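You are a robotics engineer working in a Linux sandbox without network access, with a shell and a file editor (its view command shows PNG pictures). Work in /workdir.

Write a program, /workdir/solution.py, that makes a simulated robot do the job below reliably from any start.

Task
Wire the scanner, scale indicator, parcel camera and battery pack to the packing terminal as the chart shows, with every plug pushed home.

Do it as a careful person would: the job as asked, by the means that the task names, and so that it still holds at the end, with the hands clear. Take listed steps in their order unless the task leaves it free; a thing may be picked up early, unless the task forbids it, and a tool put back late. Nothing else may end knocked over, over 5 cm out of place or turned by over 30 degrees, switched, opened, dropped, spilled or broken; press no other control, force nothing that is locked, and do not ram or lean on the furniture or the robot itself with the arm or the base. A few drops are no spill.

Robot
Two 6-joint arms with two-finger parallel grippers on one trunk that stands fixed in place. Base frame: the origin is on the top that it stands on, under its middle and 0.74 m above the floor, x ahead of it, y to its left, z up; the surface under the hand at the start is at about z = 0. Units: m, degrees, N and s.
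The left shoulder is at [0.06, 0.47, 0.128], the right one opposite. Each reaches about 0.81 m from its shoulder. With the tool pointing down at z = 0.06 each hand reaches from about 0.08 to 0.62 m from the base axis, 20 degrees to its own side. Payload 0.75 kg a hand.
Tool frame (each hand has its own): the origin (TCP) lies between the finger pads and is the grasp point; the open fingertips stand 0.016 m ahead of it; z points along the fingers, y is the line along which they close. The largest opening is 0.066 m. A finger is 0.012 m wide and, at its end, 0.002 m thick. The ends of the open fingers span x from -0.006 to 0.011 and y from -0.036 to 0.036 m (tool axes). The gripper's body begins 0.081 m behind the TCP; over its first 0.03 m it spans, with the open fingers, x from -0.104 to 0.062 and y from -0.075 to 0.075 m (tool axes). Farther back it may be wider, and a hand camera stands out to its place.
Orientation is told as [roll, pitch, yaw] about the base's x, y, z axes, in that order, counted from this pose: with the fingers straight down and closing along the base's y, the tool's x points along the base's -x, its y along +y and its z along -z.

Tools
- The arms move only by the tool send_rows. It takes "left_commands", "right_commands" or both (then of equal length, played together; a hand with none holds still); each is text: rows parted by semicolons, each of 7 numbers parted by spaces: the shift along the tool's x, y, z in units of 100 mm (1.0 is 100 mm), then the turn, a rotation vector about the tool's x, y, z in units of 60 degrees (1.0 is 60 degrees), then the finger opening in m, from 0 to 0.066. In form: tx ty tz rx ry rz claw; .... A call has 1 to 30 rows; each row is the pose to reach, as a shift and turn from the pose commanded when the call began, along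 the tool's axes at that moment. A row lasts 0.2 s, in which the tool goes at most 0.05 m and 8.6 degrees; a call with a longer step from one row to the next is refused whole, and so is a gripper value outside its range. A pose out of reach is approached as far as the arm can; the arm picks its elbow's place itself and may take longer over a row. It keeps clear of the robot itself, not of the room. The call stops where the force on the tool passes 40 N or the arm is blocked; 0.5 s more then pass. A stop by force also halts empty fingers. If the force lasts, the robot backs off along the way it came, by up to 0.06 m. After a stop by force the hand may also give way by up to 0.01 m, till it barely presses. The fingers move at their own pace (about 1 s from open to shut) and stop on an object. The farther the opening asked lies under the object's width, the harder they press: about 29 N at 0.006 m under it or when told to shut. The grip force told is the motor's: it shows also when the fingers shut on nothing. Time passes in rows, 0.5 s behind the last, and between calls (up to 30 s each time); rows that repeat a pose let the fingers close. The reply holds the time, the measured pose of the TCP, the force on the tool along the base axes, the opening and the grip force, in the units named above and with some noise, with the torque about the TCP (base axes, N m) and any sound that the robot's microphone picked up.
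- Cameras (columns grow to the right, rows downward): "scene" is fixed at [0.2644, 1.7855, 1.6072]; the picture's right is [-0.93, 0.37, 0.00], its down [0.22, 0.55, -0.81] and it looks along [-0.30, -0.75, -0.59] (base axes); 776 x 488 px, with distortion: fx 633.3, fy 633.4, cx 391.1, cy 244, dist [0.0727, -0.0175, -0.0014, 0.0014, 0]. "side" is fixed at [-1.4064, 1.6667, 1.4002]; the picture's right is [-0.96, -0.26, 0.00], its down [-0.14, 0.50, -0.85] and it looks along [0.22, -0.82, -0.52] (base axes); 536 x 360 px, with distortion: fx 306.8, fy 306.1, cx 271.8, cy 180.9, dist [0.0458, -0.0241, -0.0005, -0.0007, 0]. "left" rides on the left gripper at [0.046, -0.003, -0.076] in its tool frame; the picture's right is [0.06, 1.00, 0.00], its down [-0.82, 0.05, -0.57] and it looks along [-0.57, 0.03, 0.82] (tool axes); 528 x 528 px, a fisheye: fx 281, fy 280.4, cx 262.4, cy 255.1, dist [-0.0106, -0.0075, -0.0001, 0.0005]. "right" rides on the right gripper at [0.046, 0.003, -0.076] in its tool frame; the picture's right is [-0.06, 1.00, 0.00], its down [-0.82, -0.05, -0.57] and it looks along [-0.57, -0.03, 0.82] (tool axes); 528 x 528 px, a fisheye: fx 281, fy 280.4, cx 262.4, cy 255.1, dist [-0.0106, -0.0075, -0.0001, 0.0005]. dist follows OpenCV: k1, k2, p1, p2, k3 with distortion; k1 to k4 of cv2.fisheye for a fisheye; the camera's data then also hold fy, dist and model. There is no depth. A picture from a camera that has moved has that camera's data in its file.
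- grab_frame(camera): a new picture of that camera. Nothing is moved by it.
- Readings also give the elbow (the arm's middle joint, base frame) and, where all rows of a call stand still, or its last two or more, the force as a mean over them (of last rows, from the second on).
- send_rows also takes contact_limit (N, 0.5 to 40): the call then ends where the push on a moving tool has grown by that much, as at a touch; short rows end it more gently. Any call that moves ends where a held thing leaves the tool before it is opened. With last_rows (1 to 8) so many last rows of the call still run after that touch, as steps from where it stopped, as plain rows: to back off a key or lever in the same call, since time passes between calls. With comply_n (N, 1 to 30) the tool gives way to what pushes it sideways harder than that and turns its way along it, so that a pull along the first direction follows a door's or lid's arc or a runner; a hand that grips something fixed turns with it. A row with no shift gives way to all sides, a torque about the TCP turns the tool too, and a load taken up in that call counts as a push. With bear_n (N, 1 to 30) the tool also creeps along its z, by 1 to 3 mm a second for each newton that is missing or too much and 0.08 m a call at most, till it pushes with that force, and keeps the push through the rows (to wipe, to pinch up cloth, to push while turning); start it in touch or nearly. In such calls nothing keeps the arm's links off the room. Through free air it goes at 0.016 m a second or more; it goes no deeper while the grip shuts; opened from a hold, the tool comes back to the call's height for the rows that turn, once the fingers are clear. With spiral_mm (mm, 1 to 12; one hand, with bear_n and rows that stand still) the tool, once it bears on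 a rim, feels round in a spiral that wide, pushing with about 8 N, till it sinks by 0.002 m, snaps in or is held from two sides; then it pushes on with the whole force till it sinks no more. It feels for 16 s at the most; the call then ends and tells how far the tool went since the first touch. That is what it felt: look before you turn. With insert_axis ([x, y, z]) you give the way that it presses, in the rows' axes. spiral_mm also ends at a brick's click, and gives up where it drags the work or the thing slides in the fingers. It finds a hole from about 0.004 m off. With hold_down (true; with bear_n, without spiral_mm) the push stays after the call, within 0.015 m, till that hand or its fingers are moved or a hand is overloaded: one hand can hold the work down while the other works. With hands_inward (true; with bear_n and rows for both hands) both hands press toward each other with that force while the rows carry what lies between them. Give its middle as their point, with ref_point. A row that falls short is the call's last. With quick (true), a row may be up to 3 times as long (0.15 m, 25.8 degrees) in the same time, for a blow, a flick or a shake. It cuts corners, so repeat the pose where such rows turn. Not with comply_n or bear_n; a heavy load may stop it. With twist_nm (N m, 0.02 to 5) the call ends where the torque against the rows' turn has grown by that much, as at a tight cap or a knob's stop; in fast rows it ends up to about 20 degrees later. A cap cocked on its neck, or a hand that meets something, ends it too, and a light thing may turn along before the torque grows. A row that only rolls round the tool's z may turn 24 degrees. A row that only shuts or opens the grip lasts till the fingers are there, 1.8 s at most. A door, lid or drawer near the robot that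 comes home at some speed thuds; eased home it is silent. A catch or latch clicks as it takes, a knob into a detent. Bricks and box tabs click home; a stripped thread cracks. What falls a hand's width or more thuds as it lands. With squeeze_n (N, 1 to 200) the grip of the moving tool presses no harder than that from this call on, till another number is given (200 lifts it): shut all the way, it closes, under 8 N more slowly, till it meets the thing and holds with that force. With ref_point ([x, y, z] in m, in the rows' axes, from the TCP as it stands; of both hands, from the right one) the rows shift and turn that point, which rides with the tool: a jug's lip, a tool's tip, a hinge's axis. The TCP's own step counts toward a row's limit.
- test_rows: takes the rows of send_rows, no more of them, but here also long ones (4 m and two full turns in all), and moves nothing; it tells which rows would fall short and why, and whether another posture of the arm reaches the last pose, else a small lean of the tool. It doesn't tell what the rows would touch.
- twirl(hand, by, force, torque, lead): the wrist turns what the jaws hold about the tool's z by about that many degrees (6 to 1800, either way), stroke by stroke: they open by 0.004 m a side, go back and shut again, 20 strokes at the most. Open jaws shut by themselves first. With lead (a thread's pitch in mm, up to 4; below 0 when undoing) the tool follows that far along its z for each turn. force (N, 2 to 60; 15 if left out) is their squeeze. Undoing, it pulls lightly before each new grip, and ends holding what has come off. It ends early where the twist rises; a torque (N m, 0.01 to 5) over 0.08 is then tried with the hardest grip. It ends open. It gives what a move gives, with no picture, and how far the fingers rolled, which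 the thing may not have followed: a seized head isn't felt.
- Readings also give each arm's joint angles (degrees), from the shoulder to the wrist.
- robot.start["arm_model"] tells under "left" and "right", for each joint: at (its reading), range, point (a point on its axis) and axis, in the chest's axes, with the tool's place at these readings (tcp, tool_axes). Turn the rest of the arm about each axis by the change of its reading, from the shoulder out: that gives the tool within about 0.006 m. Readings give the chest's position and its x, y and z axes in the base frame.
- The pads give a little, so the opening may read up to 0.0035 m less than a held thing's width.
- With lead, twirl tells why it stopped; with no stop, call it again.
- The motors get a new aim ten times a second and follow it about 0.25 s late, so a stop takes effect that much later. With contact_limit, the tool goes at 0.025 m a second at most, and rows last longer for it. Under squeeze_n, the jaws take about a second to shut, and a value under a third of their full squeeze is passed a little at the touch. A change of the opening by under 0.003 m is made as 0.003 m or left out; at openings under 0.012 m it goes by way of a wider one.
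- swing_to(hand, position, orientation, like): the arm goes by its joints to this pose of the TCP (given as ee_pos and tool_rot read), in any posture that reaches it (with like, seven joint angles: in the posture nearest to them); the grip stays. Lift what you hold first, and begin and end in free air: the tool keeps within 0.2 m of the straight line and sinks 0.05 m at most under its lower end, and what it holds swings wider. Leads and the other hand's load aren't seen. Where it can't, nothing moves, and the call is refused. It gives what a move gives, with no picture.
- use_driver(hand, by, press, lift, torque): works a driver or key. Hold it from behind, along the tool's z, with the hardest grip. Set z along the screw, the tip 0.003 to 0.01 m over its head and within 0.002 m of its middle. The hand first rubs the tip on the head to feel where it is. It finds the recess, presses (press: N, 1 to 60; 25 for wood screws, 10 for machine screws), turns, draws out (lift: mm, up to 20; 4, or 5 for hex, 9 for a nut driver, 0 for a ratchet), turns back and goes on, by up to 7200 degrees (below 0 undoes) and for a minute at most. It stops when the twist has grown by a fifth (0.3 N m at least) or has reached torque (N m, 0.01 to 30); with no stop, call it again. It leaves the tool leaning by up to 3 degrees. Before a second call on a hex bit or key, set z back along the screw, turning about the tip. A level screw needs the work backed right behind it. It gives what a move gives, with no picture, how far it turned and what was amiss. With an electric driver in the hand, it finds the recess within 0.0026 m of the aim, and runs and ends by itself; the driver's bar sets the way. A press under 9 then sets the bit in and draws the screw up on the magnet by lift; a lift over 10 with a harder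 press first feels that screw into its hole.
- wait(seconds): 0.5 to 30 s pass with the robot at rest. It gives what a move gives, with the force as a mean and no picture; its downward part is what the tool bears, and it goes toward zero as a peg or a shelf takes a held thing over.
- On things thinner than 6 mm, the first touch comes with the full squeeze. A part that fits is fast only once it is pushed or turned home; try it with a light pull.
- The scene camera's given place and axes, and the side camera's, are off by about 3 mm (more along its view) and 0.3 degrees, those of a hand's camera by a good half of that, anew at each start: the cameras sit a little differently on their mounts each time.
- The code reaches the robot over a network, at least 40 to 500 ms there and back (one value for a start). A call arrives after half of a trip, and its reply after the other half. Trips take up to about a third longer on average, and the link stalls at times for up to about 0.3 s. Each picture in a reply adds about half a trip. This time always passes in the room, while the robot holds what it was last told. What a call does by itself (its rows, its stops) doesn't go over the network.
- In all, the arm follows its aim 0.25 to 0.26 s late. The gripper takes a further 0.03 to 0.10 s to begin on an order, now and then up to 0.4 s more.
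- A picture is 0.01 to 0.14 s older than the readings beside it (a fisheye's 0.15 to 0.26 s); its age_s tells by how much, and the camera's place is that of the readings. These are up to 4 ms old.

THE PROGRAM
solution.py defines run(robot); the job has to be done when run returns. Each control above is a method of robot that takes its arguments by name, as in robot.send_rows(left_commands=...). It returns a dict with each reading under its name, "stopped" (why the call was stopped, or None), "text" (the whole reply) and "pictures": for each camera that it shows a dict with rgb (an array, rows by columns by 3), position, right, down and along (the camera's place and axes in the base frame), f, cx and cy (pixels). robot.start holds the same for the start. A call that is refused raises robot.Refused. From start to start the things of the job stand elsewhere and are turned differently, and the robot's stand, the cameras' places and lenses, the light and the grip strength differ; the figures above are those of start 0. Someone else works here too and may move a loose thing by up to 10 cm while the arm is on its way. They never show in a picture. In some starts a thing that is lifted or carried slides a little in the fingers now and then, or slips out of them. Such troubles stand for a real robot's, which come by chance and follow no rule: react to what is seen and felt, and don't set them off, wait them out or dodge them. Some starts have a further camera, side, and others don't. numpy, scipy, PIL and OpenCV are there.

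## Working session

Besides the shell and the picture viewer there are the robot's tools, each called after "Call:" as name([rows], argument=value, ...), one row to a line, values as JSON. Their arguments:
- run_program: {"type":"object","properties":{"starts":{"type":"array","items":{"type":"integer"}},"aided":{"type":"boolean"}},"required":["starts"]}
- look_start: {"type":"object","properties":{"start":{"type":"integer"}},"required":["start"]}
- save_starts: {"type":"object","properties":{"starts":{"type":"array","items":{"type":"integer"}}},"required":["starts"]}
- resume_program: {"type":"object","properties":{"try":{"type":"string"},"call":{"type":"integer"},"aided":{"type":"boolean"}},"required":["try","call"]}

Start 0 reads:
clock: 0.0
left_ee_pos: [0.2925, 0.1994, 0.2977]
left_tool_rot: [0.8, 0.6, -0.3]
left_ft_force: [-0.6, -0.7, -0.6]
left_ft_torque: [0.04, -0.01, 0.03]
left_width: 0.0659
left_finger_force: 0.2
left_joint angles: [49.3, 1.8, 0.0, 74.4, 0.0, 104.8, 49.0]
left_elbow: [0.105, 0.4179, 0.426]
right_ee_pos: [0.3412, -0.0843, 0.233]
right_tool_rot: [-1.1, 0.8, 0.4]
right_ft_force: [0.6, 0.0, 1.2]
right_ft_torque: [-0.02, 0.02, -0.01]
right_width: 0.0659
right_finger_force: 0.1
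right_joint angles: [53.9, 27.0, 0.0, 50.7, 0.1, 103.7, 53.4]
right_elbow: [0.1709, -0.317, 0.3682]
chest position: [0.0001, 0.0001, 0.1279]
chest axes: [[1.0, 0.0, 0.0], [0.0, 1.0, 0.0], [0.0, 0.0, 1.0]]
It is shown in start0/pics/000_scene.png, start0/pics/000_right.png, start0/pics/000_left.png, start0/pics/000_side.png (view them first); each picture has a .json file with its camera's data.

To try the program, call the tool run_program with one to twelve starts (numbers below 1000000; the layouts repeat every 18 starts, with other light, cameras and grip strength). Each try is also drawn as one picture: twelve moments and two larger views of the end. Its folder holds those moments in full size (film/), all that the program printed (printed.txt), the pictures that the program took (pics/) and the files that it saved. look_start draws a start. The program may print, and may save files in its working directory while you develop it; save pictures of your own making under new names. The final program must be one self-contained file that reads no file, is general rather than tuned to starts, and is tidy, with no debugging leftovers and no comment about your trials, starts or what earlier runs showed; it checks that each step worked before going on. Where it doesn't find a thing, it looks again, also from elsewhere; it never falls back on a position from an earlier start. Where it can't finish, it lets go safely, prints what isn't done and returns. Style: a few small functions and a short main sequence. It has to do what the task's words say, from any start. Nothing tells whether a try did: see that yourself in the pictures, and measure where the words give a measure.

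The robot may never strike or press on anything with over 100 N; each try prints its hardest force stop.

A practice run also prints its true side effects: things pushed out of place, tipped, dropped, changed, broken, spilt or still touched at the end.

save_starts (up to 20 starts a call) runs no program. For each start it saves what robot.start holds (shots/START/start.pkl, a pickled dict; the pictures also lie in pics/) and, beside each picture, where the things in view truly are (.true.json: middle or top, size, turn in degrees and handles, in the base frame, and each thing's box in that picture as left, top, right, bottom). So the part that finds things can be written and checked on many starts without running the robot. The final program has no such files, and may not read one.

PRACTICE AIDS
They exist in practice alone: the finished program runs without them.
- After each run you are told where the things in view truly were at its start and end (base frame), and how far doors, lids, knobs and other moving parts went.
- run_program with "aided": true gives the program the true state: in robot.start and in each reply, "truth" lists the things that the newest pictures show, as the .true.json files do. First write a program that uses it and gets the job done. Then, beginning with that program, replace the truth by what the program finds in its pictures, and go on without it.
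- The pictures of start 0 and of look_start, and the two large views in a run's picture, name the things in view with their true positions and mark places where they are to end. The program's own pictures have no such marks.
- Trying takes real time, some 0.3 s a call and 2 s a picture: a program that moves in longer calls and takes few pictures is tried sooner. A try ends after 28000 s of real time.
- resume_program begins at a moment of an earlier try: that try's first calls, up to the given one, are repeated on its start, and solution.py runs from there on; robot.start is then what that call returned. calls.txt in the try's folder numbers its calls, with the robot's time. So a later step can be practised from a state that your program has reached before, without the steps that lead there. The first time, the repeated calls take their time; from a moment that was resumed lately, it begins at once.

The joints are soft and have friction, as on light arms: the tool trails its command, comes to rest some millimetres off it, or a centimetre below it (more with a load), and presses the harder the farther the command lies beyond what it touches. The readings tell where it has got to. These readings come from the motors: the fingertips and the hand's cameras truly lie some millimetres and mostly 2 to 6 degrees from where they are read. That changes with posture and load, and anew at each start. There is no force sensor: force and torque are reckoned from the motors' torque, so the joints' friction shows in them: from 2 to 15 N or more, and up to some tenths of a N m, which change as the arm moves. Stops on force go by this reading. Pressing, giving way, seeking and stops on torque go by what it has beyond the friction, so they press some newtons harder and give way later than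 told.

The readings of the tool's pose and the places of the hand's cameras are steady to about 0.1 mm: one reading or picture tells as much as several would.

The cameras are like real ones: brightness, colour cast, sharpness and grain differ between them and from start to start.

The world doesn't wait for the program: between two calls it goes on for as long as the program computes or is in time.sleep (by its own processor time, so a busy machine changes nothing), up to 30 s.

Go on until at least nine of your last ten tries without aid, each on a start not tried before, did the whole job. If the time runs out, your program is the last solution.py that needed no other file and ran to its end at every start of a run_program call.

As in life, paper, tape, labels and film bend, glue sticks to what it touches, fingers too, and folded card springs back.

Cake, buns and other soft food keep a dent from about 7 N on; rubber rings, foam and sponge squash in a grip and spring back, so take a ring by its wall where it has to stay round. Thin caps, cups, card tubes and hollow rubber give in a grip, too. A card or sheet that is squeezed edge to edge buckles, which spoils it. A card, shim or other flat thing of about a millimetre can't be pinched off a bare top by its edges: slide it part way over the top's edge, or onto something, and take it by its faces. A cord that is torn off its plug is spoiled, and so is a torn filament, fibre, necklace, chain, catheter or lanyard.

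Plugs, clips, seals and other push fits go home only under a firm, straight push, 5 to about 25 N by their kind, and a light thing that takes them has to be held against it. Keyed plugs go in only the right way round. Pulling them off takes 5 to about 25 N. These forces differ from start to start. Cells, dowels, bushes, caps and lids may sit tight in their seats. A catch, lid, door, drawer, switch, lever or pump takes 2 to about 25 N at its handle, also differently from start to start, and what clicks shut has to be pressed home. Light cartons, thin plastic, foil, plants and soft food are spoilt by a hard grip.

```bash
cd /workdir; ls -laR . | head -50; cat start0/pics/*.json; nproc; free -g; python3 -c "import cv2, numpy, scipy; print(cv2.__version__, numpy.__version__, scipy.__version__)"; pip list 2>/dev/null
```

```text
.:
total 16
drwxr-xr-x  4 agent agent 4096 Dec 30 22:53 .
drwxr-xr-x 22 root  root  4096 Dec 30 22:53 ..
drwxr-xr-x  2 agent agent 4096 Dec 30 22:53 pics
drwxr-xr-x  3 agent agent 4096 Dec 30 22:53 start0

./pics:
total 8
drwxr-xr-x 2 agent agent 4096 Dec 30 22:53 .
drwxr-xr-x 4 agent agent 4096 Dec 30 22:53 ..

./start0:
total 12
drwxr-xr-x 3 agent agent 4096 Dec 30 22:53 .
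drwxr-xr-x 4 agent agent 4096 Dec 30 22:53 ..
drwxr-xr-x 2 agent agent 4096 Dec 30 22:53 pics

./start0/pics:
total 1360
drwxr-xr-x 2 agent agent   4096 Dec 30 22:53 .
drwxr-xr-x 3 agent agent   4096 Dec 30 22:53 ..
-rw-r--r-- 1 agent agent    276 Jan  1  1970 000_left.json
-rw-r--r-- 1 agent agent 321462 Jan  1  1970 000_left.png
-rw-r--r-- 1 agent agent    279 Jan  1  1970 000_right.json
-rw-r--r-- 1 agent agent 344813 Jan  1  1970 000_right.png
-rw-r--r-- 1 agent agent    277 Jan  1  1970 000_scene.json
-rw-r--r-- 1 agent agent 419771 Jan  1  1970 000_scene.png
-rw-r--r-- 1 agent agent    277 Jan  1  1970 000_side.json
-rw-r--r-- 1 agent agent 274031 Jan  1  1970 000_side.png
{"position": [0.2462, 0.1952, 0.3743], "right": [-0.0533, 0.9985, 0.0129], "down": [0.8234, 0.0367, 0.5662], "along": [0.5649, 0.0408, -0.8242], "f": 281.0, "cx": 262.4, "cy": 255.1, "fy": 280.4, "dist": [-0.0106, -0.0075, -0.0001, 0.0005], "model": "fisheye", "age_s": 0.207}{"position": [0.2969, -0.0807, 0.3092], "right": [0.0529, 0.9984, -0.0205], "down": [0.8253, -0.0322, 0.5638], "along": [0.5622, -0.0467, -0.8257], "f": 281.0, "cx": 262.4, "cy": 255.1, "fy": 280.4, "dist": [-0.0106, -0.0075, -0.0001, 0.0005], "model": "fisheye", "age_s": 0.184}{"position": [0.2644, 1.7855, 1.6072], "right": [-0.9298, 0.3682, 0.0], "down": [0.2168, 0.5475, -0.8082], "along": [-0.2976, -0.7515, -0.5888], "f": 633.3, "cx": 391.1, "cy": 244.0, "fy": 633.4, "dist": [0.0727, -0.0175, -0.0014, 0.0014, 0], "model": "radial", "age_s": 0.073}{"position": [-1.4064, 1.6667, 1.4002], "right": [-0.9648, -0.263, 0.0], "down": [-0.1368, 0.5019, -0.854], "along": [0.2246, -0.824, -0.5202], "f": 306.8, "cx": 271.8, "cy": 180.9, "fy": 306.1, "dist": [0.0458, -0.0241, -0.0005, -0.0007, 0], "model": "radial", "age_s": 0.086}2
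               total        used        free      shared  buff/cache   available
Mem:               3           0           3           0           0           3
Swap:              0           0           0
4.12.0 2.3.5 1.16.1
```

View /workdir/start0/pics/000_scene.png

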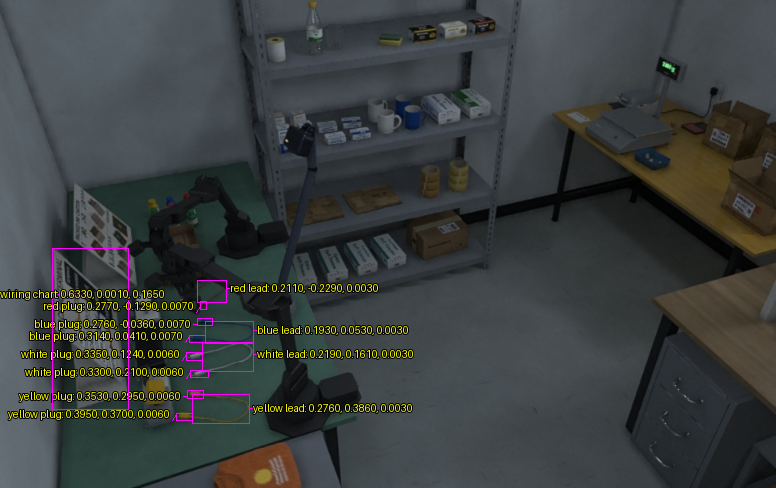

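View /workdir/start0/pics/000_right.png

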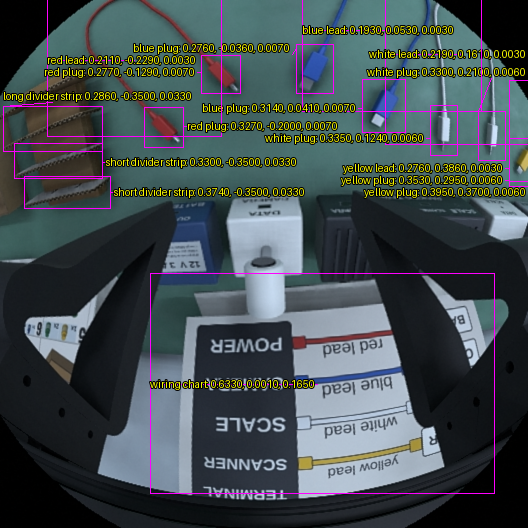

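View /workdir/start0/pics/000_left.png

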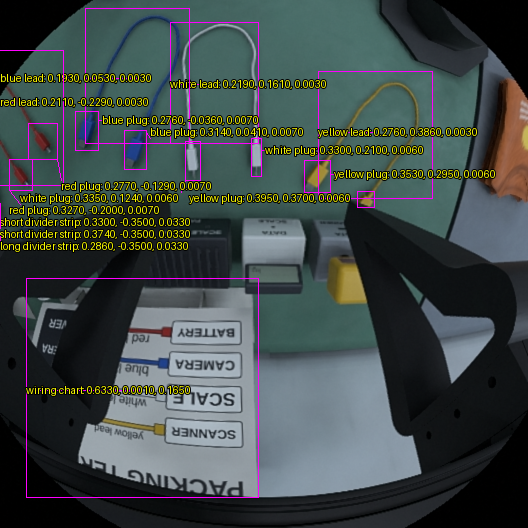

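View /workdir/start0/pics/000_side.png

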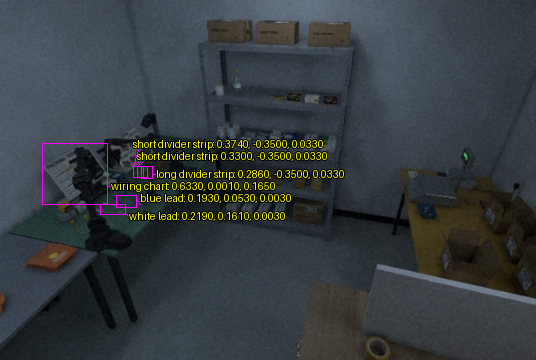

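Call:
save_starts(starts=[0,1,2,3,4,5,6,7,8,9,10,11,12,13,14,15,16,17])

```text
shots/0: start.pkl, pics/000_scene.true.json, pics/000_right.true.json, pics/000_left.true.json, pics/000_side.true.json
shots/1: start.pkl, pics/000_scene.true.json, pics/000_right.true.json, pics/000_left.true.json, pics/000_side.true.json
shots/2: start.pkl, pics/000_scene.true.json, pics/000_right.true.json, pics/000_left.true.json, pics/000_side.true.json
shots/3: start.pkl, pics/000_scene.true.json, pics/000_right.true.json, pics/000_left.true.json, pics/000_side.true.json
shots/4: start.pkl, pics/000_scene.true.json, pics/000_right.true.json, pics/000_left.true.json, pics/000_side.true.json
shots/5: start.pkl, pics/000_scene.true.json, pics/000_right.true.json, pics/000_left.true.json, pics/000_side.true.json
shots/6: start.pkl, pics/000_scene.true.json, pics/000_right.true.json, pics/000_left.true.json, pics/000_side.true.json
shots/7: start.pkl, pics/000_scene.true.json, pics/000_right.true.json, pics/000_left.true.json, pics/000_side.true.json
shots/8: start.pkl, pics/000_scene.true.json, pics/000_right.true.json, pics/000_left.true.json, pics/000_side.true.json
shots/9: start.pkl, pics/000_scene.true.json, pics/000_right.true.json, pics/000_left.true.json, pics/000_side.true.json
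shots/10: start.pkl, pics/000_scene.true.json, pics/000_right.true.json, pics/000_left.true.json, pics/000_side.true.json
shots/11: start.pkl, pics/000_scene.true.json, pics/000_right.true.json, pics/000_left.true.json, pics/000_side.true.json
shots/12: start.pkl, pics/000_scene.true.json, pics/000_right.true.json, pics/000_left.true.json, pics/000_side.true.json
shots/13: start.pkl, pics/000_scene.true.json, pics/000_right.true.json, pics/000_left.true.json, pics/000_side.true.json
shots/14: start.pkl, pics/000_scene.true.json, pics/000_right.true.json, pics/000_left.true.json, pics/000_side.true.json
shots/15: start.pkl, pics/000_scene.true.json, pics/000_right.true.json, pics/000_left.true.json, pics/000_side.true.json
shots/16: start.pkl, pics/000_scene.true.json, pics/000_right.true.json, pics/000_left.true.json, pics/000_side.true.json
shots/17: start.pkl, pics/000_scene.true.json, pics/000_right.true.json, pics/000_left.true.json, pics/000_side.true.json
```

```bash
cd /workdir; ls -R shots/0; cat shots/0/pics/000_left.true.json; echo; python3 -c "
import pickle
s=pickle.load(open('shots/0/start.pkl','rb'))
for k,v in s.items():
    if k=='pictures':
        for c,p in v.items(): print(c,{a:(b if a!='rgb' else b.shape) for a,b in p.items()})
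    else: print(k,repr(v))
"
```

```text
shots/0:
pics
start.pkl

shots/0/pics:
000_left.json
000_left.png
000_left.true.json
000_right.json
000_right.png
000_right.true.json
000_scene.json
000_scene.png
000_scene.true.json
000_side.json
000_side.png
000_side.true.json
{"time_s": 0.0, "things": [{"name": "yellow lead", "centre": [0.276, 0.386, 0.003], "corners": [[0.207, 0.395, 0.002], [0.333, 0.305, 0.006], [0.375, 0.381, 0.006], [0.234, 0.436, 0.002]], "top_z": 0.006, "box": [318, 71, 432, 198]}, {"name": "yellow plug", "centre": [0.395, 0.37, 0.006], "size": [0.018, 0.012, 0.049], "yaw": -119.0, "tilt": 90, "foot_top_z": [0.0, 0.012], "box": [357, 191, 374, 207]}, {"name": "yellow plug", "centre": [0.353, 0.295, 0.006], "size": [0.018, 0.012, 0.049], "yaw": -119.0, "tilt": 90, "foot_top_z": [0.0, 0.012], "box": [304, 160, 330, 192]}, {"name": "white lead", "centre": [0.219, 0.161, 0.003], "corners": [[0.156, 0.187, 0.002], [0.168, 0.123, 0.002], [0.31, 0.123, 0.006], [0.306, 0.208, 0.006]], "top_z": 0.006, "box": [170, 22, 258, 143]}, {"name": "white plug", "centre": [0.33, 0.21, 0.006], "size": [0.012, 0.012, 0.054], "yaw": -87.0, "tilt": 90, "foot_top_z": [0.0, 0.012], "box": [251, 138, 261, 176]}, {"name": "white plug", "centre": [0.335, 0.124, 0.006], "size": [0.012, 0.012, 0.054], "yaw": -87.0, "tilt": 90, "foot_top_z": [0.0, 0.012], "box": [185, 141, 200, 180]}, {"name": "blue lead", "centre": [0.193, 0.053, 0.003], "corners": [[0.125, 0.053, 0.002], [0.254, -0.025, 0.007], [0.292, 0.052, 0.007], [0.147, 0.103, 0.002]], "top_z": 0.007, "box": [85, 8, 189, 143]}, {"name": "blue plug", "centre": [0.314, 0.041, 0.007], "size": [0.018, 0.014, 0.053], "yaw": -116.0, "tilt": 90, "foot_top_z": [0.0, 0.014], "box": [124, 130, 146, 169]}, {"name": "blue plug", "centre":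 [0.276, -0.036, 0.007], "size": [0.018, 0.014, 0.053], "yaw": -116.0, "tilt": 90, "foot_top_z": [0.0, 0.014], "box": [75, 111, 98, 150]}, {"name": "red lead", "centre": [0.211, -0.229, 0.003], "corners": [[0.147, -0.236, 0.002], [0.172, -0.288, 0.002], [0.308, -0.213, 0.007], [0.259, -0.143, 0.007]], "top_z": 0.007, "box": [-36, 50, 63, 185]}, {"name": "red plug", "centre": [0.277, -0.129, 0.007], "size": [0.013, 0.013, 0.05], "yaw": -55.0, "tilt": 90, "foot_top_z": [0.0, 0.013], "box": [28, 123, 57, 159]}, {"name": "red plug", "centre": [0.327, -0.2, 0.007], "size": [0.013, 0.013, 0.05], "yaw": -55.0, "tilt": 90, "foot_top_z": [0.0, 0.013], "box": [9, 159, 32, 190]}, {"name": "wiring chart", "centre": [0.633, 0.001, 0.165], "size": [0.42, 0.145, 0.33], "yaw": -88.0, "tilt": 0, "foot_top_z": [0.0, 0.33], "box": [26, 278, 258, 497]}, {"name": "short divider strip", "centre": [0.33, -0.35, 0.033], "size": [0.135, 0.004, 0.042], "yaw": -90.0, "tilt": 0, "foot_top_z": [0.012, 0.054], "box": [-45, 182, -5, 203]}, {"name": "short divider strip", "centre": [0.374, -0.35, 0.033], "size": [0.135, 0.004, 0.042], "yaw": -90.0, "tilt": 0, "foot_top_z": [0.012, 0.054], "box": [-42, 203, 0, 221]}, {"name": "long divider strip", "centre": [0.286, -0.35, 0.033], "size": [0.153, 0.004, 0.042], "yaw": -90.0, "tilt": 0, "foot_top_z": [0.012, 0.054], "box": [-42, 158, -7, 179]}]}
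stopped None
text 'clock: 0.0\nleft_ee_pos: [0.2925, 0.1994, 0.2977]\nleft_tool_rot: [0.8, 0.6, -0.3]\nleft_ft_force: [-0.6, -0.7, -0.6]\nleft_ft_torque: [0.04, -0.01, 0.03]\nleft_width: 0.0659\nleft_finger_force: 0.2\nleft_joint angles: [49.3, 1.8, 0.0, 74.4, 0.0, 104.8, 49.0]\nleft_elbow: [0.105, 0.4179, 0.426]\nright_ee_pos: [0.3412, -0.0843, 0.233]\nright_tool_rot: [-1.1, 0.8, 0.4]\nright_ft_force: [0.6, 0.0, 1.2]\nright_ft_torque: [-0.02, 0.02, -0.01]\nright_width: 0.0659\nright_finger_force: 0.1\nright_joint angles: [53.9, 27.0, 0.0, 50.7, 0.1, 103.7, 53.4]\nright_elbow: [0.1709, -0.317, 0.3682]\nchest position: [0.0001, 0.0001, 0.1279]\nchest axes: [[1.0, 0.0, 0.0], [0.0, 1.0, 0.0], [0.0, 0.0, 1.0]]'
clock 0.0
left_ee_pos [0.2925, 0.1994, 0.2977]
left_tool_rot [0.8, 0.6, -0.3]
left_ft_force [-0.6, -0.7, -0.6]
left_ft_torque [0.04, -0.01, 0.03]
left_width 0.0659
left_finger_force 0.2
left_joint angles [49.3, 1.8, 0.0, 74.4, 0.0, 104.8, 49.0]
left_elbow [0.105, 0.4179, 0.426]
right_ee_pos [0.3412, -0.0843, 0.233]
right_tool_rot [-1.1, 0.8, 0.4]
right_ft_force [0.6, 0.0, 1.2]
right_ft_torque [-0.02, 0.02, -0.01]
right_width 0.0659
right_finger_force 0.1
right_joint angles [53.9, 27.0, 0.0, 50.7, 0.1, 103.7, 53.4]
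right_elbow [0.1709, -0.317, 0.3682]
chest position [0.0001, 0.0001, 0.1279]
chest axes [[1.0, 0.0, 0.0], [0.0, 1.0, 0.0], [0.0, 0.0, 1.0]]
scene {'position': array([0.2644, 1.7855, 1.6072]), 'right': array([-0.9298,  0.3682,  0.    ]), 'down': array([ 0.2168,  0.5475, -0.8082]), 'along': array([-0.2976, -0.7515, -0.5888]), 'f': 633.3, 'cx': 391.1, 'cy': 244.0, 'fy': 633.4, 'dist': array([ 0.0727, -0.0175, -0.0014,  0.0014,  0.    ]), 'model': 'radial', 'age_s': 0.073, 'rgb': (488, 776, 3)}
right {'position': array([ 0.2969, -0.0807,  0.3092]), 'right': array([ 0.0529,  0.9984, -0.0205]), 'down': array([ 0.8253, -0.0322,  0.5638]), 'along': array([ 0.5622, -0.0467, -0.8257]), 'f': 281.0, 'cx': 262.4, 'cy': 255.1, 'fy': 280.4, 'dist': array([-0.0106, -0.0075, -0.0001,  0.0005]), 'model': 'fisheye', 'age_s': 0.184, 'rgb': (528, 528, 3)}
left {'position': array([0.2462, 0.1952, 0.3743]), 'right': array([-0.0533,  0.9985,  0.0129]), 'down': array([0.8234, 0.0367, 0.5662]), 'along': array([ 0.5649,  0.0408, -0.8242]), 'f': 281.0, 'cx': 262.4, 'cy': 255.1, 'fy': 280.4, 'dist': array([-0.0106, -0.0075, -0.0001,  0.0005]), 'model': 'fisheye', 'age_s': 0.207, 'rgb': (528, 528, 3)}
side {'position': array([-1.4064,  1.6667,  1.4002]), 'right': array([-0.9648, -0.263 ,  0.    ]), 'down': array([-0.1368,  0.5019, -0.854 ]), 'along': array([ 0.2246, -0.824 , -0.5202]), 'f': 306.8, 'cx': 271.8, 'cy': 180.9, 'fy': 306.1, 'dist': array([ 0.0458, -0.0241, -0.0005, -0.0007,  0.    ]), 'model': 'radial', 'age_s': 0.086, 'rgb': (360, 536, 3)}
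arm_model {'left': {'at': [49.35, 1.78, 0.0, 74.43, 0.01, 104.82, 49.0], 'range': [[-175.0, 175.0], [-104.0, 70.0], [0.0, 0.0], [2.0, 178.0], [-175.0, 175.0], [-105.0, 126.0], [-175.0, 175.0]], 'point': [[0.06, 0.47, -0.048], [0.06, 0.47, 0.0], [0.06, 0.47, 0.0], [0.1048, 0.4178, 0.298], [0.2314, 0.2704, 0.3457], [0.2947, 0.1967, 0.3695], [0.2934, 0.1982, 0.2648]], 'axis': [[0.0, 0.0, -1.0], [0.7587, 0.6515, 0.0], [0.0, 0.0, 0.0], [0.7587, 0.6515, 0.0], [-0.6327, 0.7368, -0.2383], [0.7587, 0.6515, -0.0001], [0.0118, -0.0136, 0.9998]], 'slides': [False, False, False, False, False, False, False], 'tcp': [0.2924, 0.1995, 0.1698], 'tool_axes': [[-0.9999, 0.0053, 0.0111], [0.0054, 0.9999, 0.0135], [-0.011, 0.0136, -0.9998]]}, 'right': {'at': [53.86, 26.95, 0.0, 50.68, 0.07, 103.73, 53.39], 'range': [[-175.0, 175.0], [-104.0, 70.0], [0.0, 0.0], [2.0, 178.0], [-175.0, 175.0], [-105.0, 126.0], [-175.0, 175.0]], 'point': [[0.06, -0.47, -0.048], [0.06, -0.47, 0.0], [0.06, -0.47, 0.0], [0.1715, -0.3173, 0.2405], [0.2867, -0.1595, 0.2833], [0.3443, -0.0807, 0.3047], [0.3427, -0.0826, 0.2]], 'axis': [[0.0, 0.0, 1.0], [-0.8076, 0.5897, 0.0], [0.0, 0.0, 0.0], [-0.8076, 0.5897, 0.0], [0.576, 0.7889, 0.2142], [-0.8078, 0.5895, 0.0012], [-0.0149, -0.0185, -0.9997]], 'slides': [False, False, False, False, False, False, False], 'tcp': [0.3414, -0.0843, 0.105], 'tool_axes': [[-0.9999, -0.0076, 0.0143], [-0.0079, 0.9998, -0.0184], [-0.0142, -0.0185, -0.9997]]}}
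```

```bash
cd /workdir; mkdir -p dev view; cat > dev/montage0.py <<'E'
import pickle, numpy as np, cv2
for g in range(3):
    rows=[]
    for r in range(3):
        row=[]
        for s in (g*6+r*2, g*6+r*2+1):
            st=pickle.load(open(f'shots/{s}/start.pkl','rb'))
            for c in ('left','right'):
                im=st['pictures'][c]['rgb'][::-1,::-1,::-1].copy()
                cv2.putText(im,f'{s} {c}',(5,20),0,0.7,(0,255,255),2)
                row.append(cv2.resize(im,(528,528)))
        rows.append(np.hstack(row))
    cv2.imwrite(f'view/m{g}.png',np.vstack(rows))
for s in range(18):
    st=pickle.load(open(f'shots/{s}/start.pkl','rb'))
    print(s, st['left_ee_pos'], st['right_ee_pos'], st['chest position'], st['arm_model']['left']['point'][0],st['arm_model']['right']['point'][0], {c:(p['rgb'].shape, p['f']) for c,p in st['pictures'].items()})
E
python3 dev/montage0.py
```

```text
0 [0.2925, 0.1994, 0.2977] [0.3412, -0.0843, 0.233] [0.0001, 0.0001, 0.1279] [0.06, 0.47, -0.048] [0.06, -0.47, -0.048] {'scene': ((488, 776, 3), 633.3), 'right': ((528, 528, 3), 281.0), 'left': ((528, 528, 3), 281.0), 'side': ((360, 536, 3), 306.8)}
1 [0.2754, 0.223, 0.3152] [0.3439, -0.0744, 0.2329] [-0.0001, -0.0001, 0.1279] [0.06, 0.47, -0.048] [0.06, -0.47, -0.048] {'scene': ((488, 776, 3), 444.0), 'right': ((528, 528, 3), 281.0), 'left': ((528, 528, 3), 281.0), 'side': ((360, 536, 3), 270.7)}
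2 [0.2898, 0.2041, 0.2991] [0.344, -0.0744, 0.2329] [0.0, 0.0001, 0.1281] [0.06, 0.47, -0.048] [0.06, -0.47, -0.048] {'scene': ((488, 776, 3), 465.0), 'right': ((528, 528, 3), 281.0), 'left': ((528, 528, 3), 281.0), 'side': ((360, 536, 3), 250.9)}
3 [0.3568, 0.2179, 0.2348] [0.3474, -0.0537, 0.233] [-0.0001, 0.0002, 0.128] [0.06, 0.47, -0.048] [0.06, -0.47, -0.048] {'scene': ((488, 776, 3), 312.6), 'right': ((528, 528, 3), 281.0), 'left': ((528, 528, 3), 281.0), 'side': ((360, 536, 3), 305.2)}
4 [0.3377, 0.2464, 0.2693] [0.3382, -0.0952, 0.2334] [0.0, 0.0, 0.128] [0.06, 0.47, -0.048] [0.06, -0.47, -0.048] {'scene': ((488, 776, 3), 331.3), 'right': ((528, 528, 3), 281.0), 'left': ((528, 528, 3), 281.0), 'side': ((360, 536, 3), 311.6)}
5 [0.3472, 0.4333, 0.2948] [0.2873, -0.0017, 0.2339] [0.0, -0.0001, 0.1279] [0.06, 0.47, -0.048] [0.06, -0.47, -0.048] {'scene': ((488, 776, 3), 276.6), 'right': ((528, 528, 3), 281.0), 'left': ((528, 528, 3), 281.0), 'side': ((360, 536, 3), 319.8)}
6 [0.4074, 0.3818, 0.2619] [0.2864, -0.0209, 0.2331] [-0.0001, -0.0001, 0.1279] [0.06, 0.47, -0.048] [0.06, -0.47, -0.048] {'scene': ((488, 776, 3), 366.8), 'right': ((528, 528, 3), 281.0), 'left': ((528, 528, 3), 281.0), 'side': ((360, 536, 3), 248.2)}
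7 [0.3584, 0.2152, 0.235] [0.2845, -0.0432, 0.2659] [-0.0001, 0.0001, 0.128] [0.06, 0.47, -0.048] [0.06, -0.47, -0.048] {'scene': ((488, 776, 3), 644.8), 'right': ((528, 528, 3), 281.0), 'left': ((528, 528, 3), 281.0), 'side': ((360, 536, 3), 243.1)}
8 [0.3364, 0.2487, 0.2735] [0.3419, -0.0797, 0.2328] [0.0, 0.0001, 0.1282] [0.06, 0.47, -0.048] [0.06, -0.47, -0.048] {'scene': ((488, 776, 3), 340.3), 'right': ((528, 528, 3), 281.0), 'left': ((528, 528, 3), 281.0), 'side': ((360, 536, 3), 249.1)}
9 [0.3098, 0.4376, 0.2594] [0.3949, -0.4693, 0.202] [-0.0001, 0.0001, 0.1281] [0.06, 0.47, -0.048] [0.06, -0.47, -0.048] {'scene': ((488, 776, 3), 353.8), 'right': ((528, 528, 3), 281.0), 'left': ((528, 528, 3), 281.0), 'side': ((360, 536, 3), 242.0)}
10 [0.2701, 0.3202, 0.3315] [0.3949, -0.47, 0.2023] [-0.0002, -0.0001, 0.1282] [0.06, 0.47, -0.048] [0.06, -0.47, -0.048] {'scene': ((488, 776, 3), 377.6), 'right': ((528, 528, 3), 281.0), 'left': ((528, 528, 3), 281.0), 'side': ((360, 536, 3), 240.0)}
11 [0.3533, 0.2226, 0.2345] [0.3433, -0.0753, 0.2332] [0.0001, -0.0001, 0.1282] [0.06, 0.47, -0.048] [0.06, -0.47, -0.048] {'scene': ((488, 776, 3), 464.6), 'right': ((528, 528, 3), 281.0), 'left': ((528, 528, 3), 281.0), 'side': ((360, 536, 3), 240.0)}
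12 [0.273, 0.2256, 0.32] [0.2777, -0.0764, 0.2653] [-0.0, 0.0001, 0.1281] [0.06, 0.47, -0.048] [0.06, -0.47, -0.048] {'scene': ((488, 776, 3), 393.2), 'right': ((528, 528, 3), 281.0), 'left': ((528, 528, 3), 281.0), 'side': ((360, 536, 3), 240.8)}
13 [0.2898, 0.2036, 0.3004] [0.3401, -0.0887, 0.2332] [-0.0, 0.0001, 0.1281] [0.06, 0.47, -0.048] [0.06, -0.47, -0.048] {'scene': ((488, 776, 3), 345.9), 'right': ((528, 528, 3), 281.0), 'left': ((528, 528, 3), 281.0), 'side': ((360, 536, 3), 379.0)}
14 [0.3405, 0.2423, 0.2356] [0.2766, -0.079, 0.2705] [0.0001, 0.0, 0.1279] [0.06, 0.47, -0.048] [0.06, -0.47, -0.048] {'scene': ((488, 776, 3), 295.1), 'right': ((528, 528, 3), 281.0), 'left': ((528, 528, 3), 281.0), 'side': ((360, 536, 3), 249.1)}
15 [0.3054, 0.1775, 0.2348] [0.2784, -0.0724, 0.2822] [0.0001, 0.0001, 0.1279] [0.06, 0.47, -0.048] [0.06, -0.47, -0.048] {'scene': ((488, 776, 3), 323.8), 'right': ((528, 528, 3), 281.0), 'left': ((528, 528, 3), 281.0), 'side': ((360, 536, 3), 251.8)}
16 [0.4054, 0.2936, 0.2347] [0.281, -0.0599, 0.2709] [0.0002, 0.0001, 0.1281] [0.06, 0.47, -0.048] [0.06, -0.47, -0.048] {'scene': ((488, 776, 3), 362.4), 'right': ((528, 528, 3), 281.0), 'left': ((528, 528, 3), 281.0), 'side': ((360, 536, 3), 259.3)}
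17 [0.2808, 0.3112, 0.3525] [0.3947, -0.4697, 0.2019] [-0.0, 0.0001, 0.128] [0.06, 0.47, -0.048] [0.06, -0.47, -0.048] {'scene': ((488, 776, 3), 473.6), 'right': ((528, 528, 3), 281.0), 'left': ((528, 528, 3), 281.0), 'side': ((360, 536, 3), 308.0)}
```

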